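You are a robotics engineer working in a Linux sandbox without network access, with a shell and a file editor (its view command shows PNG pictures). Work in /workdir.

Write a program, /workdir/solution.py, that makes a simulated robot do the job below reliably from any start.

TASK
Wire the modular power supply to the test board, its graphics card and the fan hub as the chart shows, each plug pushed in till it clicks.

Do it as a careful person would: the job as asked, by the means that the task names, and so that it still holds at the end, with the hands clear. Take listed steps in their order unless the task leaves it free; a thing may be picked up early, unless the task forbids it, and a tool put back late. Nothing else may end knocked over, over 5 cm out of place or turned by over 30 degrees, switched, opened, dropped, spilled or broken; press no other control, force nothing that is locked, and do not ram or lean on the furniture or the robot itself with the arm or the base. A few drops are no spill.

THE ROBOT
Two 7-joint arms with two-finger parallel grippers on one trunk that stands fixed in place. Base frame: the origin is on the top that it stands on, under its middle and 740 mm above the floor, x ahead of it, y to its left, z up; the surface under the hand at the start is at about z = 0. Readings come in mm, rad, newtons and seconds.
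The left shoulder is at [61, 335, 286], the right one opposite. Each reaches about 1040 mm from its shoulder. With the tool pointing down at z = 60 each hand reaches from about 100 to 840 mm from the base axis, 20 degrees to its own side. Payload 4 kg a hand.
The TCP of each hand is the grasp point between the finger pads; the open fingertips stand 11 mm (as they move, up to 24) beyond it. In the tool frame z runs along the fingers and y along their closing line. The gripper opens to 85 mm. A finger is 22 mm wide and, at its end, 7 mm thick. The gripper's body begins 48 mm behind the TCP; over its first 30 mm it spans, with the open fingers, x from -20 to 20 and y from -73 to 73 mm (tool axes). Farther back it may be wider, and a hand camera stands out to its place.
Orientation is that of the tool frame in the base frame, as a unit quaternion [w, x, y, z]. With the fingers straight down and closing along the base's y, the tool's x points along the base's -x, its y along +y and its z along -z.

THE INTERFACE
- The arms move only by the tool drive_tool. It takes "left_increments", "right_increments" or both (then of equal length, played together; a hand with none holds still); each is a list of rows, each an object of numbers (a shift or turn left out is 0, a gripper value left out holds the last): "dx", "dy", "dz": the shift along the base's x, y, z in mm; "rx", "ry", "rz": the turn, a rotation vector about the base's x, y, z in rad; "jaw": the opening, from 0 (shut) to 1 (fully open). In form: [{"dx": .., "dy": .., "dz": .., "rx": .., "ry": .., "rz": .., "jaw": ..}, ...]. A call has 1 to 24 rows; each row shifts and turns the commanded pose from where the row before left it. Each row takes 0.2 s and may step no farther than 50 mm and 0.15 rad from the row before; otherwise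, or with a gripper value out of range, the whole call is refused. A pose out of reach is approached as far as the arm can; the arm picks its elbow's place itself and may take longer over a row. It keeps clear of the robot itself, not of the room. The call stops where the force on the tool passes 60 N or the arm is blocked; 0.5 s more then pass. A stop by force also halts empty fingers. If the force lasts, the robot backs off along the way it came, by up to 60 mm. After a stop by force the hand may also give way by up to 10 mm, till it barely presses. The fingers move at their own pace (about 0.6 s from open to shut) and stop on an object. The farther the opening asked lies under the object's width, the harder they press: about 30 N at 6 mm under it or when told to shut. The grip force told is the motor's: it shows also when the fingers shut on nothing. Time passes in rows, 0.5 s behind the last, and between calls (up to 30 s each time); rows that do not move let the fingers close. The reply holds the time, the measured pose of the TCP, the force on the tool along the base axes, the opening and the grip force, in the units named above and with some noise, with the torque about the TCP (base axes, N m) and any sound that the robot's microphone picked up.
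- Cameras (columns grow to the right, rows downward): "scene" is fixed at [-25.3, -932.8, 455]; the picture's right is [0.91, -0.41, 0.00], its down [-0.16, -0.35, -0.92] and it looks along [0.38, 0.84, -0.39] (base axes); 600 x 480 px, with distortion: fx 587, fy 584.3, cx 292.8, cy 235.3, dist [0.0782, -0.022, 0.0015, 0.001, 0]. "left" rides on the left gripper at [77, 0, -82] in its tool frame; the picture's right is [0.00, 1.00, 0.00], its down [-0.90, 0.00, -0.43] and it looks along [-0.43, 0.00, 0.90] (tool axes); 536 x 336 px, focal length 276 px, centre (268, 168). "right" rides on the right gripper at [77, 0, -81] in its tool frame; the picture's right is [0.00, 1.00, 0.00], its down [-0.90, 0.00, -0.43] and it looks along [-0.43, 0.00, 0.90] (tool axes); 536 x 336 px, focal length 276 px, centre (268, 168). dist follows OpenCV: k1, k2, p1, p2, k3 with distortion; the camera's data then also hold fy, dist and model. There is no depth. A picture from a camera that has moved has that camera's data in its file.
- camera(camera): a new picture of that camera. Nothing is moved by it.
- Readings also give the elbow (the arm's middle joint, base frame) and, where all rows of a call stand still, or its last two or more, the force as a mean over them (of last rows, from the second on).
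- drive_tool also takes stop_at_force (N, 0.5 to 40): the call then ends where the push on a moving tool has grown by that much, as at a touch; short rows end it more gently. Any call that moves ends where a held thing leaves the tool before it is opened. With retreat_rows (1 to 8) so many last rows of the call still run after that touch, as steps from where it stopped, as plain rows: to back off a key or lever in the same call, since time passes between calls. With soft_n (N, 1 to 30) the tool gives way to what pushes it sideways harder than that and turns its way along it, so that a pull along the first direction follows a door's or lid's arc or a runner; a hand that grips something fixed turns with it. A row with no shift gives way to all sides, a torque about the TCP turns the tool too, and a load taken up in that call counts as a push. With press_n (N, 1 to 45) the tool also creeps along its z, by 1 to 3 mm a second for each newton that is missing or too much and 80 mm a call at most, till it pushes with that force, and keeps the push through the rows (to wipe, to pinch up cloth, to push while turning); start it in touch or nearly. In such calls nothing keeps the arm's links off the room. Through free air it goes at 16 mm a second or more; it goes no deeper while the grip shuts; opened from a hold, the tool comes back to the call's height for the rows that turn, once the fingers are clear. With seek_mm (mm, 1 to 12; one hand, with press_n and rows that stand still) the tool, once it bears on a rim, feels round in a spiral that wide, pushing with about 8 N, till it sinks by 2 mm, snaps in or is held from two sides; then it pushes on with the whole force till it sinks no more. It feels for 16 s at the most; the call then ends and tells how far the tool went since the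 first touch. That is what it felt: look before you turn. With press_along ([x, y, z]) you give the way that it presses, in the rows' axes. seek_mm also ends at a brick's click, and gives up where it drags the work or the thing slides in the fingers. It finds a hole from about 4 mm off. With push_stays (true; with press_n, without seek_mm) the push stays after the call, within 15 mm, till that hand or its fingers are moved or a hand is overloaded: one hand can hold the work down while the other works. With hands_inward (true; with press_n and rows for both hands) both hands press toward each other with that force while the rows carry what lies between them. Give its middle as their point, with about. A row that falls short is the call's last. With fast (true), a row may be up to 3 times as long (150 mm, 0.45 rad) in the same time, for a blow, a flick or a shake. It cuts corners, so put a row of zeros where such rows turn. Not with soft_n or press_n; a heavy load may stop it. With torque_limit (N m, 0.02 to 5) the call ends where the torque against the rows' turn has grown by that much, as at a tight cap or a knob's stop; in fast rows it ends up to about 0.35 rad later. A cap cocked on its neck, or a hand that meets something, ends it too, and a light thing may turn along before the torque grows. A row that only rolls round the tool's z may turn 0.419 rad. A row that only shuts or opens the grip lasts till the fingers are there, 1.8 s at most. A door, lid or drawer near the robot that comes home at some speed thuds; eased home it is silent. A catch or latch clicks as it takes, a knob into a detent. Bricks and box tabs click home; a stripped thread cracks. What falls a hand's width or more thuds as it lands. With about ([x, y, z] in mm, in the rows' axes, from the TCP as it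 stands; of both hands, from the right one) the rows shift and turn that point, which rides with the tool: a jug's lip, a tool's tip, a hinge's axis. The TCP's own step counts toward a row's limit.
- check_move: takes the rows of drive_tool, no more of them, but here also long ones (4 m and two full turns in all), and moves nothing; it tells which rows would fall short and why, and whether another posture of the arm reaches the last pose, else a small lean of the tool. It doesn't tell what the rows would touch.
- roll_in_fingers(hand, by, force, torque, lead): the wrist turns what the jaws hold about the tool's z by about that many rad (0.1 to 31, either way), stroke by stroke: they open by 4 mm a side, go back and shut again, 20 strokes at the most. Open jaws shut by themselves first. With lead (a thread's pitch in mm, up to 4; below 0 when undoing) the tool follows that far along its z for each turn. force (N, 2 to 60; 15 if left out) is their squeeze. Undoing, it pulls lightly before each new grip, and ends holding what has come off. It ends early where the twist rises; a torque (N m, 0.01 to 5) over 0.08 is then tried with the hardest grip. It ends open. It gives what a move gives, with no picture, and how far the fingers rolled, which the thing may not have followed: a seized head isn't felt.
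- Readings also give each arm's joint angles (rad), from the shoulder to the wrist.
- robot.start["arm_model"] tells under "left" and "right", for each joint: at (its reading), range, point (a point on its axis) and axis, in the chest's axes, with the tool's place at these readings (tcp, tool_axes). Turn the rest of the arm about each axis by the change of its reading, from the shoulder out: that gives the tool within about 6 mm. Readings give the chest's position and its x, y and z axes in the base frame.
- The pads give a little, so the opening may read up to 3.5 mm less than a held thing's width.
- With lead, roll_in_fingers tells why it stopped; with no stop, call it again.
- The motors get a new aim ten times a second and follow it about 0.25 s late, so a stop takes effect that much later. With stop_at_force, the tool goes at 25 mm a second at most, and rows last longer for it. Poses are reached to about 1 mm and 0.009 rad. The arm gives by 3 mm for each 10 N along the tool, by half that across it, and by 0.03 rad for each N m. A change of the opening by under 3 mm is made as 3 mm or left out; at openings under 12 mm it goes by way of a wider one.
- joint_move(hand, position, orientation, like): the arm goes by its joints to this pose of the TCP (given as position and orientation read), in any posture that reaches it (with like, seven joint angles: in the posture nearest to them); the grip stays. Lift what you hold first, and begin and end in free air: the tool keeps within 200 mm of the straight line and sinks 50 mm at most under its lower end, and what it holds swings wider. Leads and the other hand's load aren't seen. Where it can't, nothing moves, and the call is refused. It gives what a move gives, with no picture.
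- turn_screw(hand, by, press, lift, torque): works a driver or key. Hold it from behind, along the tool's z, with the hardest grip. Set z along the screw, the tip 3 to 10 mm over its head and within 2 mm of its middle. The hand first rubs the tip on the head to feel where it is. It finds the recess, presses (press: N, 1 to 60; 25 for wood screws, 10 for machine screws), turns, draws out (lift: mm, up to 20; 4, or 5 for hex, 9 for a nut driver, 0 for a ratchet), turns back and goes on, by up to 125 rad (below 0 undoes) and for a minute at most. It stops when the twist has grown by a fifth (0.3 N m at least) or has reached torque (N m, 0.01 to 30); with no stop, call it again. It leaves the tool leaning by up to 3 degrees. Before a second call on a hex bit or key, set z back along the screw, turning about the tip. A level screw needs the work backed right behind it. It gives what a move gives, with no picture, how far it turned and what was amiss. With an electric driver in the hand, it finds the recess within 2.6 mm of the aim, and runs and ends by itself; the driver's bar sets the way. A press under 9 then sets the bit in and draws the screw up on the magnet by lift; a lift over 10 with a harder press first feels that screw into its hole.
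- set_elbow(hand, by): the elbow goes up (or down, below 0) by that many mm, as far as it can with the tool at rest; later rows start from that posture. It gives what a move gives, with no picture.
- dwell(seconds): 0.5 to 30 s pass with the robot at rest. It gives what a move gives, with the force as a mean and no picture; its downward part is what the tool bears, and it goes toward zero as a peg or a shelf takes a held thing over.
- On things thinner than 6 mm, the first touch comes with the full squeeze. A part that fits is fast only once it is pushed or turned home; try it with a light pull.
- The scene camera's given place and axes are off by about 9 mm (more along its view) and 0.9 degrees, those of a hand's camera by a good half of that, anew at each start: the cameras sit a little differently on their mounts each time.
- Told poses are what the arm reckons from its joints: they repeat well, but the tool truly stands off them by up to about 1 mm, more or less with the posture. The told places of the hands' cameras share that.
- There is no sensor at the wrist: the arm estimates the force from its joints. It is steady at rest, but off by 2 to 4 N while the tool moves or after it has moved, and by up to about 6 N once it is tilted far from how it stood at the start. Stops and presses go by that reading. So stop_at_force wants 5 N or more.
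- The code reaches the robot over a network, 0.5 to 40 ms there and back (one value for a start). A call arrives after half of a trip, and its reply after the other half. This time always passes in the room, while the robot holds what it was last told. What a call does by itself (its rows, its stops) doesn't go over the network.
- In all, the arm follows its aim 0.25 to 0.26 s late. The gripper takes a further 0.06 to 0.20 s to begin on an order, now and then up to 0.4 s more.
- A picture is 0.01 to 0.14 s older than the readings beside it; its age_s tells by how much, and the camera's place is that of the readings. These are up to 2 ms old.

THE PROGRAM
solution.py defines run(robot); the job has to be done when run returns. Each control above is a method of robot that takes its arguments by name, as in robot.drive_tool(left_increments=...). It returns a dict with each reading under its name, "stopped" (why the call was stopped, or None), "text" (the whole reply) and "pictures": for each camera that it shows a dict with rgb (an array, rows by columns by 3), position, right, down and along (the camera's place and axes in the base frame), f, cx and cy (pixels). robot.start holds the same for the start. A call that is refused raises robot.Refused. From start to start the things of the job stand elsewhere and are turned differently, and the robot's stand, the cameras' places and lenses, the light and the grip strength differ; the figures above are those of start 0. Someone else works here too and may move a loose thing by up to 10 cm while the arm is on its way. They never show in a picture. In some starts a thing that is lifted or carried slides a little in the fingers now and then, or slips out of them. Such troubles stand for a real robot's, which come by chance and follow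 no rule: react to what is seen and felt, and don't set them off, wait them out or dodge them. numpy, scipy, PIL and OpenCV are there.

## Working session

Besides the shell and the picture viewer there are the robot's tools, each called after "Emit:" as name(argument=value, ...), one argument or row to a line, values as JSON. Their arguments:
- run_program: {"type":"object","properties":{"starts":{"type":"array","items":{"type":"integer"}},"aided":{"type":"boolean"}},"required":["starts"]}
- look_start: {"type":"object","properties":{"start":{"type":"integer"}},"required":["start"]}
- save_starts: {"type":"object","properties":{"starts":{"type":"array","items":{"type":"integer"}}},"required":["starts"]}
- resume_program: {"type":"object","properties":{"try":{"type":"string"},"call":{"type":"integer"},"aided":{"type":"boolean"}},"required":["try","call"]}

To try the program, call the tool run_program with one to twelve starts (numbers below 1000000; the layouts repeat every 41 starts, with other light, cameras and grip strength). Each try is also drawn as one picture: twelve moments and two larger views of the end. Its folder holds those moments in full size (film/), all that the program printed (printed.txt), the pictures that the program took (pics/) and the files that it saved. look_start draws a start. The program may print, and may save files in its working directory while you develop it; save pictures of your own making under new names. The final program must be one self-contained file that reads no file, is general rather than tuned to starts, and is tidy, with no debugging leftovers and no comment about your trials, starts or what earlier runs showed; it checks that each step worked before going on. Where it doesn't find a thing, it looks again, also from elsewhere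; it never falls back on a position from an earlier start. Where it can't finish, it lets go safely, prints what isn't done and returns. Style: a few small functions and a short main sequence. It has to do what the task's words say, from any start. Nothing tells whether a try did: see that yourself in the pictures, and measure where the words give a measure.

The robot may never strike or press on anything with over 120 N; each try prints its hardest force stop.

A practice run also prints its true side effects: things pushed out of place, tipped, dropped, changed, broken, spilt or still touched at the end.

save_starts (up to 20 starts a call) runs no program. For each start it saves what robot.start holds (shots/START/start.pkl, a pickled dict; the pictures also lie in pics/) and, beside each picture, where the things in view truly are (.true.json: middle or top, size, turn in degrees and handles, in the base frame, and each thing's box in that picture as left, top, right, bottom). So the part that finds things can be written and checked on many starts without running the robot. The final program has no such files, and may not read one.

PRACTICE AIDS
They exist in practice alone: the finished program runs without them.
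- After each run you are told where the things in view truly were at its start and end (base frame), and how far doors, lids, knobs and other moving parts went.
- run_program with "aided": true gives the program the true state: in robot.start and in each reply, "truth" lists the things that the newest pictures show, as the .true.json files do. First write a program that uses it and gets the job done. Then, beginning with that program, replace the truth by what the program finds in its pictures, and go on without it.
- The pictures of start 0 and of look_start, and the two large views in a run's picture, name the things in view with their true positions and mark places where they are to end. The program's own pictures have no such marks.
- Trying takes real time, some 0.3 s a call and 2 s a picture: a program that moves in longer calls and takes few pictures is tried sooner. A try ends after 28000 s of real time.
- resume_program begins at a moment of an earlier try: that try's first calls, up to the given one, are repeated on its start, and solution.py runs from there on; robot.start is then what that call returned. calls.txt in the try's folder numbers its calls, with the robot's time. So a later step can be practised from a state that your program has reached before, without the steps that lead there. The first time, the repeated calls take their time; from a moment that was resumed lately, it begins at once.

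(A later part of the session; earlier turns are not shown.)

```bash
cd /workdir && cat p8_act.py
```

```text
# ---------------------------------------------------------------- handling plugs

WIRING = (('black', 'power supply'), ('black', 'test board'), ('blue', 'power supply'), ('blue', 'fan hub'),
          ('white', 'test board'), ('white', 'power supply'), ('red', 'test board'), ('red', 'power supply'))
ATTEMPTS = 4
SQUARE, ASKEW, DANGLING = np.array([[2.5, 0.7, 2.5, 1.5, 8, 1.5], [2.5, 1, 2.5, 8, 8, 8], [3, 8, 8, 15, 15, 15]])
HOPS = [(0, 0), (0, 1.8), (0, -1.8), (0, 3.6), (0, -3.6)] + [(y, z) for z in (0, 1.8, -1.8) for y in (2, -2)] + [(0, 5.4), (0, -5.4)]


def depth(job, P):
    """How far a plug's nose reaches past the socket's rim."""
    return (inv(job.socket) @ P)[0, 3] + 9.5


def at_socket(job, P):
    return norm(change(P, job.socket)[0]) < 22 and angle(P, job.socket) < 0.7


def close_on(arm, grip, plug, held):
    """Shuts the jaws on a plug or its lead. They bring it to the pose `held`, unless they catch it by its edges."""
    extra = arm.jaws(0) - grip.width
    if not -4 - 3 * (grip.kind == 'flat') < extra < 4.5:
        arm.jaws(grip.width + 2 * PLAY)
        raise Trouble('the jaws missed the plug')
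    doubt = DANGLING if grip.kind == 'lead' else ASKEW if extra > 0.9 else SQUARE
    arm.grip = Record(pose=inv(plug if doubt is ASKEW else held) @ arm.tool, width=arm.width, kind=grip.kind, doubt=doubt)


def release(arm):
    arm.jaws(arm.grip.width + 2 * PLAY)
    arm.grip = None


def check_hold(arm):
    if arm.width < max(arm.grip.width - 4.5, 1):
        raise Trouble('the plug slipped out of the fingers')


def gauge(job, arm, views, wider=1):
    """Corrects the grip by how the plug is seen to sit in the fingers."""
    check_hold(arm)
    arm.grip.pose = inv(refit(job.colour, views, arm.plug, wider * arm.grip.doubt)) @ arm.tool


def pick(cell, job, plugs, views):
    """Takes one of the plugs, off the table or out of the socket. Returns the arm that holds it."""
    choice = plan_pick(cell, job, plugs, views)
    arm, grip, job.near = choice.arm, choice.grip, choice.plug[:3, 3]
    print(' pick', choice.use, arm.name, grip.kind, grip.lean, round(grip.pose[0, 3]), six(choice.plug), round(choice.total))  # dbg
    job.tried.append((grip.kind, (arm.name, grip.lean)))
    arm.other.retire()
    arm.jaws(grip.width + 2 * PLAY)
    arm.reach(poised(choice.held @ grip.pose, 60), choice.postures[0])
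    arm.shift(poised(choice.held @ grip.pose, 25))
    seen = refit(job.colour, views := [arm.see()], choice.plug, [0.8, 0.8, 0.4, 2, 2, 2])
    if np.dot(quality(PLUGS[job.colour], views, seen), [4, 1]) < -0.05:
        raise Trouble('the plug is no longer there')
    plug, held = (pose(change(choice.plug, seen)[0]) @ P for P in (choice.plug, choice.held))
    arm.shift(poised(held @ grip.pose, 15))
    arm.ease(held @ grip.pose)
    close_on(arm, grip, plug, held)
    arm.shift(pose(-20 * job.socket[:3, 0] if at_socket(job, plug) else [0, 0, 25 + 25 * (grip.kind == 'lead')]) @ arm.tool, 10)
    check_hold(arm)
    if grip.kind == 'lead':
        gauge(job, arm, [arm.see()])
    return arm


def hand_over(job, giver):
    """Passes the plug to the other hand and returns that arm."""
    taker, plan = giver.other, plan_handover(job, giver, giver.grip, giver.plug, giver.joints, 30)
    if plan.cost >= BLOCKED:
        raise Trouble('the plug must be taken anew')
    print(' handover', round(plan.cost), six(plan.place))  # dbg
    giver.follow(*route(giver.cell, giver.plug, plan.place) @ giver.grip.pose)
    check_hold(giver)
    taker.jaws(WIDTH[job.colour] + 3 * PLAY)
    taker.reach(standoff(plan.tool), plan.posture)
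    for gap in (25, 12):
        gauge(job, giver, [giver.see(), taker.see()])
        costs = take_costs(job, giver.grip) + [15 * angle(giver.plug @ take.pose, plan.tool) for take in job.takes]
        if costs.min() >= BLOCKED:
            raise Trouble('the plug has turned in the fingers')
        take, P = job.takes[np.argmin(costs)], giver.plug
        taker.shift(P @ take.pose @ back(gap))
    print('  take', take.lean, take.pose[:3, 0].round(1), round(hands_apart(giver.grip, take), 1))  # dbg
    away = P @ ahead(12 * (giver.grip.kind != 'lead')) @ giver.grip.pose @ back(20)
    taker.ease(P @ take.pose)
    close_on(taker, take, P, P)
    release(giver)
    giver.shift(away)
    giver.withdraw()
    giver.retire()
    check_hold(taker)
    return taker


def bring(job, arm):
    """Carries the held plug before its socket."""
    _, *way, last = approach(arm.cell, arm.plug, job.socket) @ arm.grip.pose
    arm.follow(*way, then=[last])


def line_up(job, arm, helped):
    """Measures how the held plug stands to the socket; if `helped`, also from the side with the other hand's camera."""
    socket, views = job.socket, [arm.see()]
    side = socket[:3, 1] * np.sign(socket[:3, 1] @ (arm.other.shoulder - socket[:3, 3]))
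    if helped:
        with suppress(Trouble):
            views.append(arm.other.look(apply(socket, [(-38, 0, 0), (-26, 0, 0), (-10, 0, 0), (-1, 0, 0)]), 185, side + 0.2 * socket[:3, 2] + [0, 0, 0.35]))
    sockets = [locate_socket(job, arm, view) for view in views]
    job.socket = sockets[0]
    print('  sockets', *[six(inv(arm.cell.socket(job)) @ T)[:3] for T in sockets])  # dbg
    gauge(job, arm, [view.among(arm.cell.known(), job.socket @ inv(T)) for view, T in zip(views, sockets)], 1 + helped / 2)
    note('ready', job.colour, arm.plug)  # dbg


def unload(arm, idle):
    """Gives way until the hand bears no more than `idle`."""
    for _ in range(8):
        if norm(arm.force - idle) < 4:
            break
        arm.drive([dict(zip(('dx', 'dy', 'dz'), (0.4 * (arm.force - idle)).tolist()))])


def clicked(job, arm):
    return arm.cell.heard('snap', job.since) > 0


def press(job, arm, forces, **options):
    """Pushes towards the socket with one force after the other, until the click. Tells whether it was heard."""
    for force in forces:
        if not clicked(job, arm):
            arm.drive([{}] * 7, press_n=force, press_along=job.socket[:3, 0].tolist(), **options)
    return clicked(job, arm)


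def aim(job, arm, deep, y=0, z=0):
    """The tool's pose that puts the plug's nose so deep into the socket, at an offset across it."""
    return job.socket @ pose([deep - 9.5, y, z]) @ arm.grip.pose


def back_off(job, arm, deep):
    arm.shift(pose((deep - depth(job, arm.plug)) * job.socket[:3, 0]) @ arm.tool)


def enter(job, arm):
    """Feels for the socket's rim, and then for its mouth at small offsets. Tells whether the plug's nose went in."""
    arm.shift(aim(job, arm, -9, 4.5))
    arm.shift(aim(job, arm, 8, 4.5), 1.5, 6)
    press(job, arm, [12])
    rim = depth(job, arm.plug)
    print(' rim', round(rim, 1))  # dbg
    for y, z in HOPS * int(abs(rim) < 8):
        check_hold(arm)
        if clicked(job, arm):
            break
        back_off(job, arm, rim - 6)
        for _ in range(2):
            arm.shift(aim(job, arm, rim - 2.5, y, z))
        press(job, arm, [12])
        print(' hop', y, z, round(depth(job, arm.plug) - rim, 1), (inv(job.socket) @ arm.plug)[1:3, 3].round(1))  # dbg
        if 1.5 < depth(job, arm.plug) - rim < 7.5:
            return True
    return clicked(job, arm)


def is_caught(job, arm):
    """Whether the plug's nose sticks in the socket, so that the hand cannot follow a nudge to either side."""
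    places = []
    for nudge_by in (4, -8, 4):
        arm.drive([dict(zip(('dx', 'dy', 'dz'), (nudge_by / 3 * job.socket[:3, 1]).tolist()))] * 3)
        places.append(arm.tool[:3, 3] @ job.socket[:3, 1])
    print(' caught', round(np.ptp(places), 1))  # dbg
    return np.ptp(places) < 4.2


def push_from_behind(job, arm):
    """Pushes a plug that sticks in its socket home, with the corners of the fingers against the middle of its back."""
    held, wide, rear = inv(job.socket) @ arm.tool, arm.grip.width, np.clip(depth(job, arm.plug), 3, 6) - 22.7
    width, lean = max(wide - 16, WIRE[job.colour] + 2), np.degrees(np.arctan2(held[0, 2], -held[2, 2]))
    tool = leaning(np.clip((lean + 90) % 360 - 90, 10, 170)) @ (HALF_TURN if held[1, 1] > 0 else pose())
    tool = pose([0, 0, 2 * np.sign(tool[2, 2])]) @ tool @ pose([-11 * np.sign(tool[0, 0]), 0, -tip(width)])
    release(arm)
    arm.shift(job.socket @ ahead(rear - 8) @ tool)
    arm.jaws(width)
    idle = arm.force
    arm.shift(job.socket @ ahead(rear - 5) @ tool)
    arm.shift(job.socket @ ahead(-11) @ tool, 1.5, 6)
    d = [(inv(job.socket) @ arm.tool @ inv(tool))[0, 3] + 22.7]  # dbg
    press(job, arm, (20, 27, 33, 39, 45, 45), soft_n=3)
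    print(' wedge', np.round(d + [(inv(job.socket) @ arm.tool @ inv(tool))[0, 3] + 22.7], 1), arm.cell.heard('snap', job.since))  # dbg
    unload(arm, idle)
    arm.jaws(wide + 2 * PLAY)


def insert(job, arm):
    """Finds the socket's mouth with the held plug and pushes the plug in till it clicks."""
    job.since = len(arm.cell.sounds)
    for helped in (False, True, True):
        line_up(job, arm, helped)
        idle = arm.force
        if enter(job, arm):
            press(job, arm, (20, 27, 27, 33), soft_n=3)
            print(' depth', round(depth(job, arm.plug), 1), clicked(job, arm))  # dbg
            unload(arm, idle)
            if clicked(job, arm) or is_caught(job, arm):
                break
        back_off(job, arm, -20)
        arm.shift(aim(job, arm, -20))
    else:
        raise Trouble('the plug did not find the socket')
    if clicked(job, arm):
        release(arm)
    else:
        push_from_behind(job, arm)
    if not clicked(job, arm):
        raise Trouble('the plug did not click')


def lay_down(job, arm):
    job.near = arm.plug[:3, 3]
    check_hold(arm)
    if at_socket(job, arm.plug):
        back_off(job, arm, -20)
    *way, last = plan_lay_down(job, arm)
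    arm.follow(*way)
    job.near = arm.plug[:3, 3]
    print(' laid', six(last @ inv(arm.grip.pose)))  # dbg
    arm.shift(last, 3, 8)


def free_hands(cell, job):
    """Lays down what the hands still hold and brings the arms to their waiting places, the idle one first."""
    for arm in sorted(cell.arms, key=lambda arm: (arm.grip is not None, -arm.width)):
        if arm.grip:
            with suppress(Trouble):
                lay_down(job, arm)
        for attempt in range(3):
            with suppress(Trouble):
                if arm.grip:
                    release(arm)
                if attempt or arm.room(apply(arm.tool, arm.fingers)).min() < 45 or arm.width < 10:
                    arm.jaws(max(arm.width, 25))
                    arm.withdraw()
                arm.retire()
                break


def connect(cell, job):
    """One attempt to put a plug of the job's lead into the job's socket."""
    job.views = measure_fixture(cell, job)
    job.socket = cell.socket(job)
    job.anchor = next((T for (_, colour), (T, _) in cell.seated.items() if colour == job.colour), None)
    job.takes = best_grips(cell, GRIPS[job.colour, 'body'], job.socket)
    stuck = plug_in_socket(job, job.views) if job.since else None
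    if job.anchor is not None and job.attempts == 1:
        job.near = (job.home + job.anchor[:3, 3]) / 2 * [1, 1, 0]
    arm = pick(cell, job, *(find_plugs(cell, job) if stuck is None else ([stuck], job.views)))
    if plan_direct(job, arm, arm.grip, arm.plug, arm.joints) >= BLOCKED:
        arm = hand_over(job, arm)
    bring(job, arm)
    insert(job, arm)
    cell.seated[job.fixture, job.colour] = cell.socket(job), plug_parts(job.colour)
    if job.colour == 'black' and job.anchor is not None:
        cell.keep_out.append((cell.things['power supply'][0], BLACK_LOOP))
    print(f'ok {job.colour[:3]}-{job.fixture[0]}')  # dbg


def find_popped(cell, jobs, count):
    """After plugs were heard coming out, looks into the jobs' sockets in turn till they are found."""
    for job in jobs:
        if count and (seat := cell.seated.pop((job.fixture, job.colour), None)):
            with suppress(Trouble):
                P = plug_in_socket(job, measure_fixture(cell, job))
                if P is None or depth(job, P) < 6:
                    print(f'the {job.colour} plug came out of the {job.fixture}')
                    count, job.near = count - 1, job.socket[:3, 3]
                    continue
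            cell.seated[job.fixture, job.colour] = seat


def attempt(cell, job, jobs):
    since, job.attempts = len(cell.sounds), job.attempts + 1
    print(' JOB', job.colour, job.fixture, job.attempts - 1)  # dbg
    try:
        connect(cell, job)
    except Trouble as trouble:
        print(f'{job.colour} plug, {job.fixture}: {trouble}')
    free_hands(cell, job)
    find_popped(cell, sorted(jobs, key=lambda other: (other.colour != job.colour, other is not job, other.fixture != job.fixture)), cell.heard('pop', since))


def run(robot):
    cell, jobs = Cell(robot), []
    for colour, fixture in WIRING:
        home = np.array([330., 300 if colour in ('white', 'red') else -300, 0])
        jobs.append(Record(colour=colour, fixture=fixture, home=home, near=home, tried=[], attempts=0, vain_searches=0, since=0))
    undone = lambda: [job for job in jobs if (job.fixture, job.colour) not in cell.seated]
    try:
        survey(cell)
        while job := next((job for job in undone() if job.attempts < ATTEMPTS), None):
            attempt(cell, job, jobs)
    except Trouble as trouble:
        print(trouble)
    for job in undone():
        print(f'Not done: the {job.colour} plug is not in the {job.fixture}.')
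```

```bash
cd /workdir && cat p3_vision.py p4_things.py
```

```text
# ---------------------------------------------------------------- seeing

# Log ratios red/green and blue/green and log brightness, each against the mat: means, then spreads.
COLOURS = {'black': ([0.3, -0.1, -1.1], [0.13, 0.08, 0.35]), 'blue': ([-0.08, 0.43, -0.8], [0.16, 0.12, 0.4]),
           'white': ([0.3, -0.16, 0.0], [0.09, 0.06, 0.33]), 'red': ([1.35, -0.1, -1.1], [0.3, 0.13, 0.45]),
           'yellow': ([0.55, -0.8, -0.2], [0.15, 0.25, 0.45]), 'green': ([-0.05, -0.5, -0.4], [0.15, 0.13, 0.35]),
           'mat': ([0, 0, -0.2], [0.05, 0.04, 0.4]), 'wire': None, 'any': ([0, 0, 0], [9, 9, 9])}


def box(colour, x, y, z):
    return Record(colour=colour, low=np.array([min(x), min(y), min(z)], float), high=np.array([max(x), max(y), max(z)], float))


def ray_hits(origin, ways, part):
    """How many times its own length each ray goes till it enters a box; infinite where it misses."""
    ways = 1 / (ways + np.float32(1e-9))
    a, b = (part.low - origin).astype('f') * ways, (part.high - origin).astype('f') * ways
    near, far = np.minimum(a, b), np.maximum(a, b)
    near, far = np.maximum(np.maximum(near[..., 0], near[..., 1]), near[..., 2]), np.minimum(np.minimum(far[..., 0], far[..., 1]), far[..., 2])
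    return np.where((near < far) & (near > 0), near, np.inf)


class Shape:
    """A thing made of boxes, sampled along the rims of its faces and all over them, as far as `reach` from its origin."""

    def __init__(self, parts, step, reach=np.inf):
        self.parts, self.colours = parts, sorted({part.colour for part in parts})
        rows = []
        for part, (k, i, j), side in itertools.product(parts, ((0, 1, 2), (1, 2, 0), (2, 0, 1)), (0, 1)):
            size, e = part.high - part.low, np.eye(3)
            corner, normal = part.low + side * size * e[k], (2 * side - 1) * e[k]
            spread = lambda axis, gap: (np.arange(n := int(np.ceil(size[axis] / gap))) + 0.5)[:, None] / n * size * e[axis]
            tail = lambda along, area: [*along, *normal, area, self.colours.index(part.colour)]
            for a, b in ((i, j), (j, i)):
                line = spread(a, step)
                rows += [[*(corner + p + end * size * e[b]), *tail(size * e[a] / len(line), 0)] for p in line for end in (0, 1)]
            if part.colour != 'any':
                grid = (spread(i, 1.3 * step)[:, None] + spread(j, 1.3 * step)).reshape(-1, 3)
                rows += [[*(corner + p), *tail([0, 0, 0], size[i] * size[j] / len(grid))] for p in grid]
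        rows = np.array(rows, 'f')
        rows = rows[norm(rows[:, :3], axis=1) < reach]
        rows = rows[np.all([box_gap(rows[:, :3] + 0.1 * rows[:, 6:9], part.low, part.high) > -0.01 for part in parts], 0)]
        self.points, self.along, self.normals, self.areas, self.layers = rows[:, :3], rows[:, 3:6], rows[:, 6:9], rows[:, 9], rows[:, 10]
        self.middle = self.points.mean(0)

    def facing(self, eyes):
        """How squarely each sample is seen from each eye; zero where it is turned away or hidden."""
        ways = (self.points - eyes[:, None]).astype('f')
        clear = np.all([ray_hits(eyes[:, None], ways, part) > 0.999 for part in self.parts], 0)
        return np.maximum(-(unit(ways) * self.normals).sum(-1), 0) * clear


class View:
    """A picture, ready for shapes to be held against it. `known` lists the poses and boxes of what else is in it."""

    def __init__(self, picture, camera, tint, known=()):
        self.picture, self.camera, self.tint, self.maps = picture, camera, tint, (None,)
        self.focus, self.centre = picture['f'], (picture['cx'], picture['cy'])
        image = cv2.GaussianBlur(picture['rgb'].astype('f'), (0, 0), 0.7)
        self.tones = tones(image) - np.r_[tint, 0].astype('f')
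        mat = norm(self.tones[..., :2], axis=-1) < 0.1
        self.tones[..., 2] -= np.median(self.tones[..., 2][mat]) if mat.mean() > 0.04 else np.percentile(self.tones[..., 2], 75)
        dx, dy = cv2.Scharr(image, -1, 1, 0) / 32, cv2.Scharr(image, -1, 0, 1) / 32
        edges = np.dstack([(dy * dy - dx * dx).mean(2), -2 * (dx * dy).mean(2)])
        self.edges = edges / (cv2.dilate(norm(edges, axis=2), np.ones((5, 5))) + (1 + 0.015 * image.mean(2)) ** 2)[..., None]
        v, u = np.mgrid[0.5:mat.shape[0]:2, 0.5:mat.shape[1]:2]
        rays = np.dstack([(u - self.centre[0]) / self.focus, (v - self.centre[1]) / self.focus, np.ones_like(u)]) @ camera[:3, :3].T
        depth, behind = np.full(u.shape, 1e4, 'f'), np.full(u.shape, -1, np.int8)
        for T, parts in known:
            eye, ways = apply(inv(T), camera[:3, 3]), (rays @ T[:3, :3]).astype('f')
            for part in parts:
                hits = ray_hits(eye, ways, part)
                behind[hits < depth] = list(COLOURS).index(part.colour)
                depth = np.minimum(depth, hits)
        self.depth, self.behind = (grid.repeat(2, 0).repeat(2, 1) for grid in (depth, behind))

    def among(self, known, correction=pose()):
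        return View(self.picture, correction @ self.camera, self.tint, known)

    def likeness(self, colour):
        mean, spread = np.array(COLOURS[colour], 'f')
        return np.tanh(2 - (self.tones - mean) ** 2 @ spread ** -2 / 3)

    def evidence(self, colour):
        """From -1 to 1, how much each pixel speaks for a new thing of that colour. A known thing that may look so explains it away."""
        if colour == 'wire':
            return -self.likeness('mat') * (self.behind < 0)
        if isinstance(colour, tuple):
            return np.max([self.likeness(strand) for strand in colour], 0)
        explained = np.isin(self.behind, [list(COLOURS).index(name) for name in (colour, 'any')])
        return np.minimum(self.likeness(colour), 1 - explained).astype('f')

    def glance(self, colour, points, blur):
        """The evidence for a colour around points, and which of them are in sight."""
        x, y, z = apply(inv(self.camera), points).T
        u, v = (np.round(k / np.maximum(z, 1) * self.focus + centre).astype(int) for k, centre in zip((x, y), self.centre))
        inside = (u >= 0) & (u < self.depth.shape[1]) & (v >= 0) & (v < self.depth.shape[0]) & (z > 1)
        seen = self.layers([colour], round(blur * self.focus / np.median(z[inside]) if inside.any() else 0, 1))[v * inside, u * inside]
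        return seen[:, 2], inside & (z < seen[:, 3] + 3)

    def layers(self, colours, blur):
        """Blurred maps of edges, colour and depth, one under the other for the colours."""
        if self.maps[0] != (colours, blur):
            soft = lambda image: cv2.GaussianBlur(image, (0, 0), blur) if blur else image
            edges = soft(self.edges) * np.float32(np.hypot(1, blur))
            self.maps = (colours, blur), np.vstack([np.dstack([edges, soft(self.evidence(colour)), self.depth]) for colour in colours])
        return self.maps[1]

    def score(self, shape, poses, blur):
        """How well the shape matches at groups of near poses (groups, n, 4, 4): by edges, by colour, and the most these could be."""
        local = (inv(self.camera) @ poses).astype('f')
        facing = shape.facing(inv(local[:, 0])[:, :3, 3])
        used = facing.any(0) | (np.arange(len(shape.areas)) == 0)
        facing, areas, layers = facing[:, None, used], shape.areas[used], shape.layers[used]
        x, y, z = np.moveaxis(local[..., :3, :3] @ shape.points[used].T + local[..., :3, 3:], 2, 0)
        tx, ty, tz = np.moveaxis(local[..., :3, :3] @ shape.along[used].T, 2, 0)
        far = np.median(z)
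        z = np.maximum(z, 1)
        x, y = x / z, y / z
        tx, ty = tx - x * tz, ty - y * tz
        u, v = x * self.focus + self.centre[0], y * self.focus + self.centre[1]
        height, width = self.depth.shape
        pixels = round(2 * blur * self.focus / max(far, 60)) / 2
        maps = self.layers(shape.colours, pixels)
        seen = cv2.remap(maps, u.reshape(-1, len(areas)), (v + layers * height).reshape(-1, len(areas)), cv2.INTER_LINEAR).reshape(*u.shape, 4)
        shown = (u > 0) & (u < width - 1) & (v > 0) & (v < height - 1) & (z < seen[..., 3] + 3)
        length = np.sqrt(tx * tx + ty * ty) + np.float32(1e-6)
        rims, faces = shown * np.minimum(5 * facing, 1), shown * facing * areas
        return np.stack([(rims * (seen[..., 0] * (tx * tx - ty * ty) + seen[..., 1] * 2 * tx * ty) / length).sum(-1), (faces * seen[..., 2]).sum(-1),
                         (rims * length).sum(-1), faces.sum(-1)])


def told(picture):
    return pose(picture['position'], np.stack([picture[k] for k in ('right', 'down', 'along')], 1))


def tones(image):
    red, green, blue = np.moveaxis(np.log(image + np.float32(6)), -1, 0)
    return np.dstack([red - green, blue - green, green])


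def mat_tint(rgb):
    """The commonest colour in a picture of the mat."""
    ratios = tones(cv2.blur(rgb.astype('f'), (5, 5)))[..., :2].reshape(-1, 2)[::7]
    ratios = ratios[ratios[:, 1] - ratios[:, 0] > np.median(ratios[:, 1] - ratios[:, 0])]
    return np.median(ratios, 0)


def nudge(steps, pivot):
    """Poses that shift by steps[..., :3] and turn by steps[..., 3:] degrees about a pivot."""
    axes = Rot.from_rotvec(steps[..., 3:].reshape(-1, 3), degrees=True).as_matrix().reshape(*steps.shape[:-1], 3, 3)
    return pose(steps[..., :3] + pivot - axes @ pivot, axes)


def fit(shape, views, seeds, spread, blurs, penalty=lambda poses: 0, most=16, keep=1):
    """Climbs from seed poses to those where the shape matches best, by ever smaller random steps, one round for each blur."""
    seeds, spread = np.reshape(seeds, (-1, 4, 4)), np.array(spread, float)
    worth = lambda poses, blur: np.tensordot([1, 0.15, 0, 0], sum(view.score(shape, poses, blur) for view in views), 1) - penalty(poses)
    counts = np.geomspace(min(len(seeds), most), min(keep, len(seeds)), len(blurs)).round().astype(int)
    for blur, count in zip(blurs, counts):
        if count < len(seeds):
            seeds = seeds[np.argsort(-worth(seeds[:, None], blur)[:, 0])[:count]]
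        steps = random.normal(size=(count, int(np.clip(400 / count, 12, 60)), 6)) * spread * (blur + 0.15)
        steps = np.concatenate([0 * steps[:, :1], steps, -steps], 1)
        ranks = np.argsort(np.argsort(-worth(seeds[:, None] @ nudge(steps, shape.middle), blur)))
        weights = 0.6 ** (ranks * 25 / steps.shape[1])
        seeds = seeds @ nudge((weights[..., None] * steps).sum(1) / weights.sum(1)[:, None], shape.middle)
    worths = worth(seeds[:, None], 0)[:, 0]
    return seeds[np.argsort(-worths)], np.sort(worths)[::-1]


def fading(first, rounds):
    return np.geomspace(first + 0.1, 0.1, rounds) - 0.1


def straying(expected, spread, views=()):
    """A penalty on poses for lying off an expected one, whose doubt is `spread` (mm and degrees along its axes).

    A single view tells little of distance, so a shift along its line of sight counts much more."""
    sight = 5 / max(spread[:3]) * unit(apply(inv(expected), views[0].camera[:3, 3])) if len(views) == 1 else np.zeros(3)

    def penalty(poses):
        off = inv(expected) @ poses
        spin = Rot.from_matrix(off[..., :3, :3].reshape(-1, 3, 3)).as_rotvec(degrees=True).reshape(*off.shape[:-2], 3)
        return ((np.concatenate([off[..., :3, 3], spin], -1) / spread) ** 2).sum(-1) + (off[..., :3, 3] @ sight) ** 2
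    return penalty


# ---------------------------------------------------------------- the things of the job

WIDTH = {'black': 52.4, 'blue': 22.6, 'white': 18.8, 'red': 14.6}
LEAD = {'black': 335, 'blue': 335, 'white': 430, 'red': 430}
WIRE = {'black': 12, 'blue': 6, 'white': 8, 'red': 7}
STRANDS = {'black': ('red', 'yellow'), 'blue': ('blue',), 'white': ('yellow',), 'red': ('red',)}
NOSE = {'black': 3.9, 'blue': 2.2, 'white': 3.9, 'red': 3.9}


def span(half):
    return -half, half


def pads(width):
    return [box('any', span(11), side * (width / 2 + np.array(layer)), (tip(width) - 37.2, tip(width)))
            for side in (-1, 1) for layer in ((0.15, 1.6), (1.6, 6.75))]


def hand_parts(width):
    links = [box('any', span(x), (side * width / 2, side * (width / 2 + y)), (-60, tip(width) - z))
             for side in (-1, 1) for x, y, z in ((8, 15, 8), (14, 24, 37))]
    return pads(width) + links + [box('any', span(14), span(73), (-80, -32)), box('any', span(40), span(45), (-300, -75))]


def plug_parts(colour):
    half = WIDTH[colour] / 2
    pins = [y + np.array(span(1.7)) for y in (-7.7, -2.6, 2.6, 7.7)] if colour == 'blue' else [span(half - 1.35)]
    return [box(colour, (-13.2, 0), span(half), span(5)), box(colour, (-13.6, 7), span(2.9), (7.4, 8.6)), box('wire', (-34, -13.2), span(2), span(2)),
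            *[box(colour, (0, 9.8), y, span(NOSE[colour] - 0.15)) for y in pins]]


def socket_parts(colour):
    half, high = WIDTH[colour] / 2 + 0.5, NOSE[colour] + 1.8
    return [box(colour, (0, 13), span(half), span(high)), box('any', (-0.05, 0), span(half - 1.5), span(high - 1.5)),
            box('yellow', (1.5, 4.1), span(3.1), (high, high + 1.4))]


def carried(T, parts):
    """Boxes moved by a pose that turns by right angles only."""
    return [box(part.colour, *apply(T, [part.low, part.high]).T) for part in parts]


def upright(x, y, z, lug):
    return pose([x, y, z], turn('ZY', lug, 90))


# Each fixture with its place on the bench, as seen from the power supply; its largest parts come first.
FIXTURES = {
    'power supply': Record(
        place=pose([0, 0, 0]),
        sockets={'black': pose([-83.3, 35.3, 30]), 'blue': pose([-83.3, -40.8, 30]), 'white': pose([-83.3, 35.3, 63.8]), 'red': pose([-83.3, -40.8, 63.8])},
        parts=[box('black', span(70), span(74.5), (0, 85))]),
    'test board': Record(
        place=pose([-151, 215.5, 0]),
        sockets={'black': upright(36, -76.3, 32.5, -90), 'white': upright(101, 44.5, 32.5, 0), 'red': upright(-59.5, -60.6, 116.5, 180)},
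        parts=[box('white', span(127.5), span(101.6), (0, 8)), box('black', span(114), span(88), (8, 19.5)), box('black', (-70, -53), (-80.5, 60), (26, 103.4)),
               box('any', (-34, 98), (-45.4, -41.6), (19.5, 51.5)), box('black', (-5, 65), (-28, 42), (19.5, 58.6)), box('any', (-53, -51), (-80.5, 95), (19.5, 104.6)),
               box('any', (-72, -52), (95, 96.5), (19.5, 105)), box('any', (-20, 60), (68, 96), (19.5, 50)), box('white', (85, 100), (72, 92), (19.5, 46))]),
    'fan hub': Record(
        place=pose([-241, 0, 0]),
        sockets={'blue': upright(6, 0, 26, 0)},
        parts=[box('black', span(21.2), span(35.2), (0, 12)), box('green', span(19), span(33), (12, 13)), box('white', span(11.5), span(57.5), (0, 2))]
        + [box('white', (-15.3, -10.9), (y - 5, y + 5), (13, 18.6)) for y in (-24, -8, 8, 24)]),
}
BENCH = [part for fixture in FIXTURES.values() for part in carried(fixture.place, fixture.parts[:3])]
for fixture in FIXTURES.values():
    fixture.parts += [part for colour, T in fixture.sockets.items() for part in carried(T, socket_parts(colour))]
BLACK_LOOP = [box('any', (-172, -142), (35, 70), (30, 60)), box('any', (-170, -138), (70, 180), (42, 90)), box('any', (-156, -108), (130, 180), (60, 124))]
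WALLS = [box('any', (230, 400), span(2000), (0, 2000)), box('any', span(2000), (730, 900), (0, 2000))]
CHART, CHART_LEAN = [box('any', (0, 100), span(235), (0, 305))], pose(axes=turn('y', 29))
CHART_FOOT = [box('white', (0, 14), span(210), (0, 0.5)), box('mat', (-14, 0), span(210), (0, 0.4))]
UNSEEN = [box('any', (120, 800), span(800), (0, 125)), box('any', (400, 800), (-150, 800), (0, 270)), box('any', (590, 800), span(800), (0, 2000)),
          box('any', span(800), (480, 800), (0, 2000))]
```

```bash
cd /workdir && cat p5_cell.py p6_plugs.py dbg.py; cat lg2.sh at.sh x2.py; ls runs
```

```text
# ---------------------------------------------------------------- the work cell

UP = (0, 0, 1)
SURROUNDINGS = {(name, colour): Shape(carried(inv(T), fixture.parts), 2, 35 if name == 'test board' else 45)
                for name, fixture in FIXTURES.items() for colour, T in fixture.sockets.items()}


class Cell:
    """The robot and what it knows of the things around it."""

    def __init__(self, robot):
        self.robot, self.last, self.sounds = robot, robot.start, []
        self.things, self.seated, self.keep_out = {}, {}, [(pose(), UNSEEN)]
        self.left, self.right = self.arms = Arm(self, 'left'), Arm(self, 'right')

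    def call(self, what, **arguments):
        try:
            self.last = getattr(self.robot, what)(**arguments)
        except self.robot.Refused as reason:
            raise Trouble(f'a move was refused: {reason}')
        self.sounds.append(str(self.last.get('heard', '')))
        return self.last

    def heard(self, sound, since):
        return sum(sounds.count(sound) for sounds in self.sounds[since:])

    def known(self, arms=None, fixtures=True):
        """The poses and boxes of what the cameras are expected to show."""
        hands = [(arm.tool, hand_parts(arm.width)) for arm in arms or self.arms]
        return hands + [*self.seated.values()] + [*self.things.values()] * fixtures

    def clearance(self, points, table=True):
        """The distance from points to the table, the things on it and the robot's mast."""
        x, y, z = np.moveaxis(points, -1, 0)
        mast = np.stack([40 - 0.35 * (np.clip(z, 100, 700) - 100), 0 * y, np.minimum(z, 700)], -1)
        gaps = np.minimum(z if table else np.inf, norm(points - mast, axis=-1) - 45)
        for T, parts in [*self.things.values(), *self.seated.values(), *self.keep_out]:
            gaps = np.minimum(gaps, parts_gap(points @ inv(T)[:3, :3].T + inv(T)[:3, 3], parts))
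        return gaps

    def hidden(self, point, eyes, arm):
        """From which eyes a known thing or the arm's hand covers the point."""
        ways = (eyes - point).astype('f')
        return np.any([ray_hits(apply(inv(T), point), ways @ T[:3, :3], part) < 1 for T, parts in self.known([arm]) for part in parts], 0)

    def take_turn(self, point):
        """The arm on the side of a point, with the other one out of its way."""
        arm = self.left if point[1] > 0 else self.right
        arm.other.retire()
        return arm

    def socket(self, job):
        return self.things[job.fixture][0] @ FIXTURES[job.fixture].sockets[job.colour]


def parts_gap(points, parts):
    low, high = np.array([(part.low, part.high) for part in parts], 'f').transpose(1, 2, 0)
    out = [np.maximum(low[k] - points[..., k, None].astype('f'), points[..., k, None].astype('f') - high[k]) for k in range(3)]
    return (np.sqrt(sum(np.maximum(k, 0) ** 2 for k in out)) + np.minimum(np.maximum(np.maximum(out[0], out[1]), out[2]), 0)).min(-1)


def quality(shape, views, T):
    """The shares of a shape's edges and colours that the views bear out."""
    edges, colours, rims, faces = sum(view.score(shape, T[None, None], 0) for view in views).ravel()
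    return edges / (rims + 20), colours / (faces + 20)


def calibrate(arm, targets):
    """Takes pictures from above, and finds from them the colour of the mat and, by the fingers, how the camera truly sits."""
    shots = [(arm.look(np.array(target), 400, UP), arm.tool) for target in targets]
    arm.tint = np.median([mat_tint(view.picture['rgb']) for view, _ in shots], 0)
    seeds = nudge(random.normal(size=(400, 6)) * [4, 4, 6, 0, 0, 0], np.zeros(3))
    fingers, _ = fit(Shape(pads(arm.width), 2), [View(view.picture, arm.lens, arm.tint) for view, _ in shots], seeds,
                     [1, 1, 1, 0.2, 0.2, 0.2], fading(1.5, 24), straying(pose(), [6, 6, 6, 0.4, 0.4, 0.4]))
    arm.lens = inv(fingers[0]) @ arm.lens
    return [View(view.picture, tool @ arm.lens, arm.tint, [(tool, hand_parts(85))]) for view, tool in shots]


def survey(cell):
    """Finds the fixtures and the chart from above, and gives each arm a place to wait at."""
    views = [view for arm in cell.arms for view in calibrate(arm, [(300, 130 * arm.side, 0), (380, 220 * arm.side, 0), (300, 330 * arm.side, 0)])]
    shape, grid = Shape(BENCH, 20), np.mgrid[280:700:25, -400:150:25, 0:1].reshape(3, -1).T
    bench = fit(shape, views, pose(grid), [1, 1, 0, 0, 0, 0.3], fading(12, 12), most=4)[0][0]
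    print('bench', six(bench), np.round(quality(shape, views, bench), 2))  # dbg
    if quality(shape, views, bench)[1] < 0.2:
        raise Trouble('the power supply and the test board were not found')
    seeds = bench @ nudge(random.uniform(-1, 1, (1500, 6)) * [60, 70, 0, 0, 0, 12] + [0, 305, 0, 0, 0, 0], np.zeros(3))
    chart = fit(Shape(CHART_FOOT, 8), views, seeds, [1, 3, 0, 0, 0, 0.4], fading(6, 12), most=6)[0][0]
    cell.things = {name: (bench @ fixture.place, fixture.parts) for name, fixture in FIXTURES.items()}
    cell.things['chart'], cell.keep_out = (chart @ CHART_LEAN, CHART), [(bench, WALLS)]
    for arm in cell.arms:
        waits = [arm.plan([pose([250, y * arm.side, 400], turn('ZY', 0, 180))]) for y in (430, 400)]
        arm.rest = min(waits, key=lambda wait: wait[0])[1][0]
        arm.retire()


def measure_fixture(cell, job):
    """Looks at the job's socket from close by and corrects the pose of its fixture. Returns the views."""
    socket, (T, parts) = cell.socket(job), cell.things[job.fixture]
    arm, shape = cell.take_turn(socket[:3, 3]), Shape(parts, 2 if job.fixture == 'fan hub' else 5)
    ways = unit(UP - 1.3 * socket[:3, 0]) + [(0, -0.35, 0), (0, 0.35, 0)] - 0.5 * socket[2, 0] * socket[:3, 2]
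    shots = [(arm.look(socket[:3, 3], 170, way), cell.known(fixtures=False)) for way in ways]
    views = [view.among(rest) for view, rest in shots]
    seeds = T @ nudge(random.normal(size=(100, 6)) * [4, 4, 0, 0, 0, 0.5], np.zeros(3))
    found = fit(shape, views, seeds, [1, 1, 0, 0, 0, 0.3], fading(2, 14), straying(T, [4, 4, 1, 1, 1, 0.4]), most=4)[0][0]
    print(' fixture', job.fixture, six(found), six(inv(T) @ found), np.round(quality(shape, views, found), 2))  # dbg
    cell.things[job.fixture] = found, parts
    return [view.among(rest + [*cell.things.values()]) for view, rest in shots]


def locate_socket(job, arm, view):
    """Where the job's socket appears to be in a view, in which the arm holds a plug before it."""
    socket = arm.cell.socket(job)
    view = view.among(arm.cell.known(fixtures=False) + [(arm.plug, plug_parts(job.colour))])
    seeds = socket @ pose(random.normal(size=(150, 3)) * 2)
    return fit(SURROUNDINGS[job.fixture, job.colour], [view], seeds, [1, 1, 1, 0, 0, 0], fading(1, 10), straying(socket, [1.5] * 6, [view]), most=3)[0][0]


# ---------------------------------------------------------------- finding plugs

PLUGS = {colour: Shape(plug_parts(colour), 2 if colour != 'black' else 2.5) for colour in WIDTH}
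CORNERS = {colour: [p for part in plug_parts(colour) for p in itertools.product(*zip(part.low, part.high))] for colour in WIDTH}
HEART = np.array([-3., 0, 1])


def spots(cell, colour, views, low, high, step):
    """The points between two corners at which the views agree best on a lump of a plug's colour."""
    def votes(what, blur):
        evidence, seen = np.array([view.glance(what, points, blur) for view in views]).transpose(1, 0, 2)
        return ((evidence + 1) * seen).sum(0) / np.maximum(seen.sum(0), 2)
    points = np.mgrid[tuple(slice(a, b, step) for a, b in zip(low, high))].reshape(3, -1).T.astype(float)
    points = points[votes(colour, 4.5) > 0.65 + 0.003 * points[:, 2]]
    points, found = points[cell.clearance(points) > 1], []
    worth = votes(colour, 4.5) - 0.3 * votes(colour, 10 + WIDTH[colour] / 2) - 0.004 * points[:, 2]
    if colour == 'white':  # So much else is white that its yellow lead must show beside it.
        worth += 2 * np.minimum(votes(STRANDS[colour], 14), 0.5)
    while len(points) and len(found) < 8:
        near = norm(points - points[worth.argmax()], axis=1) < 14 + WIDTH[colour] / 2
        found.append(points[near & (worth > worth.max() - 0.2)].mean(0))
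        points, worth = points[~near], worth[~near]
    return found


def fit_plug(colour, views, spot):
    """The pose of the plug at a spot, however it lies. One that seems to hover just over the table is set down on it."""
    shape, n = PLUGS[colour], 1500
    axes = np.concatenate([Rot.random(n // 2, random).as_matrix(), turn('ZYX', *(random.normal(size=(3, n // 2)) * [[500], [10], [20]]))])
    seeds = pose(spot + random.normal(size=(n, 3)) * 2, axes) @ pose(-HEART)
    height = lambda poses: apply(poses, CORNERS[colour])[..., 2].min(-1)
    sunk = lambda poses: 4 * np.minimum(height(poses) + 0.5, 0) ** 2
    spread = [1, 1, 1, 4, 4, 2 + 30 / WIDTH[colour]]
    best = fit(shape, views, seeds, spread, fading(2.2, 10), sunk, most=40, keep=4)[0][0]
    flips = [nudge(np.array([0, 0, 0, roll, 0, 0.]), np.zeros(3)) @ pose([-3.5 * (end > 0), 0, 0], turn('z', end)) for roll in (0, 90, 180, 270) for end in (0, 180)]
    P = fit(shape, views, best @ flips, spread, fading(1.2, 14), sunk, keep=8)[0][0]
    sight = np.mean([view.camera[:3, 3] for view in views], 0) - P[:3, 3]
    return P, pose(-sight / sight[2] * height(P) * (height(P) < 3)) @ P


def plugs_near(arm, colour, spot, most, strict):
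    """Looks closely at a spot and at the plugs around it. Returns their poses and the views."""
    views, aims, found = [], [], []
    for _ in range(3):
        aims.append(spot)
        views.append(arm.look(spot, 165, (-0.3, 0.3 * arm.side, 1)))
        views.append(arm.look(spot, 165, UP, views[-1:]))
        points = spots(arm.cell, colour, views, np.maximum(aims[0] - [90, 90, 40], [70, -1e3, 4]), aims[0] + [90, 90, 30], 3)[:most + 1]
        spot = next((point for point in points[:most] if norm(aims - point, axis=1).min() > 35), None)
        if spot is None:
            break
    for point in points:
        seen, P = fit_plug(colour, views, point)
        edges, colours = quality(PLUGS[colour], views, seen)
        note('plug', colour, P, round(seen[2, 3] - P[2, 3], 1), round(edges, 2), round(colours, 2))  # dbg
        if edges > 0.15 and colours > strict and all(norm(change(P, other)[0]) > 12 for other in found):
            found.append(P)
            if len(found) == most:
                break
    return found, views


def find_plugs(cell, job):
    """Searches for the lead's loose plugs, where it is expected first and then over the whole table."""
    job.views, visited = [], [(0, 0, 0)]
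    for middle in (job.near, job.near + random.normal(size=3) * [60, 60, 0], (300, -330, 0), (300, 330, 0), (330, 0, 0)):
        arm = cell.take_turn(middle)
        with suppress(Trouble):
            job.views = job.views[-4:] + [arm.look(np.array(middle), 370, (0, 0.3 * side, 1)) for side in (arm.side, -arm.side)]
            fresh = [spot for spot in spots(cell, job.colour, job.views, (90, -650, 6), (640, 650, 130), 5) if norm(visited - spot, axis=1).min() > 50
                     and (job.anchor is None or norm(spot - job.anchor[:3, 3]) < LEAD[job.colour])]
            for spot in fresh[:2]:
                note('spot', job.colour, pose(spot))  # dbg
                visited.append(spot)
                found, views = plugs_near(cell.take_turn(spot), job.colour, spot, 2 if job.anchor is None else 1, 0.6 * 0.6 ** job.vain_searches)
                if found:
                    return found, views
    job.vain_searches += 1
    raise Trouble(f'no loose {job.colour} plug was found')


def refit(colour, views, P, doubt):
    """The pose of a plug that is expected at P, give or take `doubt`. A single view must make a strong case for a large change."""
    def search(doubt):
        seeds = P @ nudge(random.normal(size=(800, 6)) * doubt * np.linspace(0, 2, 800)[:, None], HEART)
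        poses, worths = fit(PLUGS[colour], views, seeds, np.minimum(doubt, [1, 1, 1, 4, 4, 3]), fading(max(1, doubt[2] / 3), 14), straying(P, doubt, views), most=10)
        return poses[0], worths[0]
    (close, worth), (far, more) = search(np.minimum(doubt, [0.6, 0.6, 0.6, 1.5, 1.5, 1.5])), search(np.array(doubt))
    found = far if more > worth + 18 * (len(views) == 1) else close
    note('refit', colour, found, six(inv(P) @ found), round(worth), round(more), np.round(quality(PLUGS[colour], views, found), 2))  # dbg
    return found


def trace(cell, colour, views, P):
    """Points 10 mm apart along a lead, from the back of its plug on."""
    bends, n = np.zeros((9, 3)), 800
    for spread in (0.15, 0.12, 0.08, 0.06, 0.04, 0.03):
        tried = bends + random.normal(size=(n, 9, 3)) * spread * random.random((n, 1, 1))
        points = apply(P, [-13., 0, 0]) + 10 * np.cumsum(unit(np.cumsum(tried, 1) - P[:3, 0]), 1)
        evidence, seen = np.array([view.glance(STRANDS[colour], points.reshape(-1, 3), 15 * spread + 1) for view in views]).transpose(1, 0, 2)
        worth = ((evidence + 0.6) * seen).sum(0).reshape(n, 9) - 10 * (tried ** 2).sum(2) + 0.3 * np.minimum(cell.clearance(points) - 2, 0)
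        bends = tried[(best := np.argsort(-worth.sum(1)))[:15]].mean(0)
    borne_out = (evidence * seen).sum(0).reshape(n, 9)[best[0]] > -1.1
    return points[best[0]][:np.argmin([*(borne_out[1:] | borne_out[:-1]), False]) + 1]


def plug_in_socket(job, views):
    """The pose of a plug that is seen in the job's socket, by the lead that comes out of it; else None."""
    near = straying(job.socket @ ahead(-4), [2.5, 0.7, 0.7, 1.5, 3, 1.5])
    penalty = lambda poses: near(poses) + 10 * np.maximum((inv(job.socket) @ poses)[..., 0, 3], 0) ** 2
    P = fit(PLUGS[job.colour], views, [job.socket @ ahead(x) for x in np.arange(-8, 0, 0.5)], [1, 0.7, 0.7, 1, 2, 1], fading(0.6, 8), penalty, most=4)[0][0]
    evidence, seen = np.array([view.glance(STRANDS[job.colour], apply(P, np.mgrid[-44:-28:2, -2:3:2, 0:1].reshape(3, -1).T), 1.5) for view in views]).transpose(1, 0, 2)
    sign = np.where(seen, evidence, -0.7).mean() + 2 * quality(PLUGS[job.colour], views, P)[0]
    print('  in socket?', round(float(sign), 2), six(inv(job.socket) @ P))  # dbg
    return P if sign > -0.2 else None

import re, pickle, time, traceback, warnings
warnings.filterwarnings('ignore')
class Logger:
    """development wrapper: logs each call, saves pictures with readings and truth"""
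    def __init__(self, robot):
        self.r, self.start, self.Refused, self.last, self.n, self.k = robot, robot.start, robot.Refused, robot.start, 0, 0
        self.truth = robot.start.get('truth'); self.alltruth = {}; self.cell = None; self.notes = []
    def refresh(self, cam):
        self.camera(camera=cam); return ''
    def record(self, name, kw, r):
        slim = lambda r: r and {k: v for k, v in r.items() if k not in ('pictures', 'arm_model', 'truth')}
        with open('calls.pkl', 'ab') as f: pickle.dump((self.k, name, kw, slim(self.last), slim(r)), f)
    def state(self):
        c = self.cell
        return c and dict(things=dict(c.things), seated=dict(c.seated), keep_out=list(c.keep_out), lens={a.name: a.lens for a in c.arms}, tint={a.name: a.tint for a in c.arms}, rest={a.name: a.rest for a in c.arms}, grip={a.name: a.grip for a in c.arms}, call=self.k)
    def __getattr__(self, name):
        def f(**kw):
            self.k += 1
            try:
                r = getattr(self.r, name)(**kw)
            except self.r.Refused as e:
                self.record(name, kw, None); print(f'    #{self.k} REFUSED', name, str(e)[:300]); raise
            if name != 'camera': self.record(name, kw, r)
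            if name == 'camera':
                pickle.dump(dict(cam=kw['camera'], pic=r['pictures'][kw['camera']], reading={k: v for k, v in self.last.items() if k not in ('pictures', 'arm_model')}, truth=r.get('truth'), state=self.state()), open(f'snap_{self.n:03d}.pkl', 'wb'))
                self.truth = r.get('truth')
                for nm in {t['name'] for t in self.truth or []}: self.alltruth[nm] = [t for t in self.truth if t['name'] == nm]
                print(f'    #{self.k} snap {self.n} {kw["camera"]}'); self.n += 1
                return r
            self.last = r
            h = kw.get('hand') or ('left' if 'left_increments' in kw else 'right')
            opts = {k: (np.round(v, 2).tolist() if k == 'press_along' else v) for k, v in kw.items() if k not in ('hand', 'position', 'orientation', 'like') and not k.endswith('increments')}
            extra = {k: v for k, v in r.items() if not k.startswith(('left', 'right', 'chest', 'stop', 'hardest')) and k not in ('t', 'text', 'pictures', 'truth')}
            if name == 'joint_move':
                print(f'    #{self.k} jm', h[0], r['t'], r[h + '_position'], 'e', round(float(norm(np.subtract(r[h + '_position'], kw['position']))), 1), 'q', np.round(r[h + '_joint angles'], 1).tolist(), 'dq', round(float(np.abs(np.subtract(r[h + '_joint angles'], kw['like'])).max()), 2), 'F', r[h + '_contact_force'], 'w', r[h + '_width'], (r['stopped'] or '')[:200], extra or '')
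            else:
                print(f'    #{self.k} dr', h[0], r['t'], r[h + '_position'], 'F', r[h + '_contact_force'], 'T', r[h + '_ft_torque'], 'w', r[h + '_width'], r[h + '_gripper_force'], opts or '', (r['stopped'] or '')[:110], extra or '')
            return r
        return f

def six(T): return np.r_[T[:3, 3], np.degrees(Rot.from_matrix(T[:3, :3]).as_rotvec())].round(1)
np.set_printoptions(suppress=True, precision=2, linewidth=200, legacy='1.25')
def note(what, colour, P, *more):
    ts = [t for t in LOG.truth or [] if t['name'].startswith(colour) and 'plug' in t['name']]
    c = apply(P, [-8.8, 0, 1.8]); txt = ''
    if ts:
        t = min(ts, key=lambda t: norm(c - t['centre']))
        txt = f"| truth-est {((t['centre'] - c) @ P[:3, :3]).round(1)} yaw {t['yaw'] + 90} tilt {t['tilt']} z {t['foot_top_z']}"
    ypr = Rot.from_matrix(P[:3, :3]).as_euler('ZYX', degrees=True).round().astype(int)
    print(' ', what, colour, P[:3, 3].round(1), ypr, *more, txt)
    LOG.notes.append((LOG.n - 1, what, colour, P)); pickle.dump(LOG.notes, open('notes.pkl', 'wb'))
_init = Cell.__init__
def _hook(self, robot):
    _init(self, robot); robot.cell = self
Cell.__init__ = _hook
def restore(robot, state):
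    robot.start.setdefault('pictures', {}).update({n: dict(position=[0, 0, 0], right=[1, 0, 0], down=[0, 1, 0], along=[0, 0, 1]) for n in ('left', 'right')})
    cell = Cell(robot); cell.things, cell.seated, cell.keep_out = dict(state['things']), dict(state['seated']), list(state['keep_out'])
    for a in cell.arms:
        a.lens, a.tint, a.rest, a.grip = state['lens'][a.name], state['tint'][a.name], state.get('rest', {}).get(a.name, a.joints), state.get('grip', {}).get(a.name)
    return cell
_run = run
def run(robot):
    global LOG
    import sys
    out = sys.stdout
    sys.stdout = open('log.txt', 'w', buffering=1)
    LOG = Logger(robot)
    try:
        _run(LOG)
    except Exception:
        print(traceback.format_exc())
    sys.stdout.close(); sys.stdout = out
    text = open('log.txt').read()
    print(text.count('\nok '), 'ok;', text.count("'pop"), 'pops;', '; '.join(re.sub(r'^(...)\w* plug, (.).*?: (the )?', r'\1-\2:', l)[:36] for l in text.split('\n') if l and not l.startswith((' ', 'ok', 'bench', 'Not')))[-300:])
#!/bin/bash
grep -E '^ (pick|depth|laid|JOB|handover|hop|wedge|rim|caught)|^  (ready|in sock)|^[a-zA-Z]|'"'pop" runs/$1/log.txt | sed -E 's/^  ready [a-z]+ \[[^]]*\] \[[^]]*\] +\| truth-est/  rdy/; s/ z \[.*//; s/^ +(#[0-9]+).*pop.*/ POP\1/; s/ +/ /g; s/pick ([a-z]+) ([a-z])[a-z]+ ([a-z]+ -?[0-9]+) -?[0-9]+ \[.*\]/\1 \2 \3/; s/(handover [0-9]+) .*/\1/; s/ hop [-0-9.]+ [-0-9.]+ ([-0-9.]+) \[.*/~\1/; s/ yaw / y/; s/ tilt / t/; s/\.0 t/ t/; s/^(...)[a-z]* plug, (.)[a-z ]*: (the )?/XX \1-\2 /; s/ in socket\? ([-0-9.]+) \[ *([-0-9.]+).*/ in?\1,\2/; s/laid \[ *([-0-9]+)[.0-9]* ([-0-9]+).*/laid \1 \2/; s/True/T/; s/False/F/; s/depth /d/' | awk '/^ JOB/{printf "\n"; next} /^~/{printf "%s", $0; next} {printf " |%s", substr($0,1,60)}' | sed 's/| /|/g; s/\[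 /[/g'; echo
#!/bin/bash
# at.sh RUN "JOB text" from-pattern [to-pattern] [width]
awk -v j=" JOB $2" 'index($0,j)==1{f=1;next} /^ JOB/{f=0} f' runs/$1/log.txt | grep -v '^  option' | sed -n "/$3/,/${4:-NEVER}/p" | sed -E "s/, 'press_along': \[[^]]*\]//; s/stopped in row ([0-9]+) \((left|right) hand\): /STOP\1 /; s/the force on the tool changed by as much as was asked[^{]*/touch/; s/^ +//; s/, /,/g; s/ T \[[^]]*\]//; s/ q \[[^]]*\]//; s/'//g; s/ +/ /g; s/stop_at_force/saf/" | cut -c1-${5:-150}
WIRING = WIRING[:2]
002_start1
004_start10
005_start10
006_start10
007_start10
008_start10
009_start10
010_start10
011_start10
012_start0
012_start12
012_start14
012_start17
012_start20
012_start21
012_start25
012_start26
012_start3
012_start38
012_start5
012_start9
013_start3
014_start3
015_start12
015_start17
015_start25
015_start26
015_start9
016_start10
016_start17
016_start3
017_start10
017_start17
017_start3
017_start9
018_start3
019_start10
019_start17
019_start3
019_start9
020_start10
021_start17
022_start17
023_start0
023_start10
023_start12
023_start25
023_start3
```

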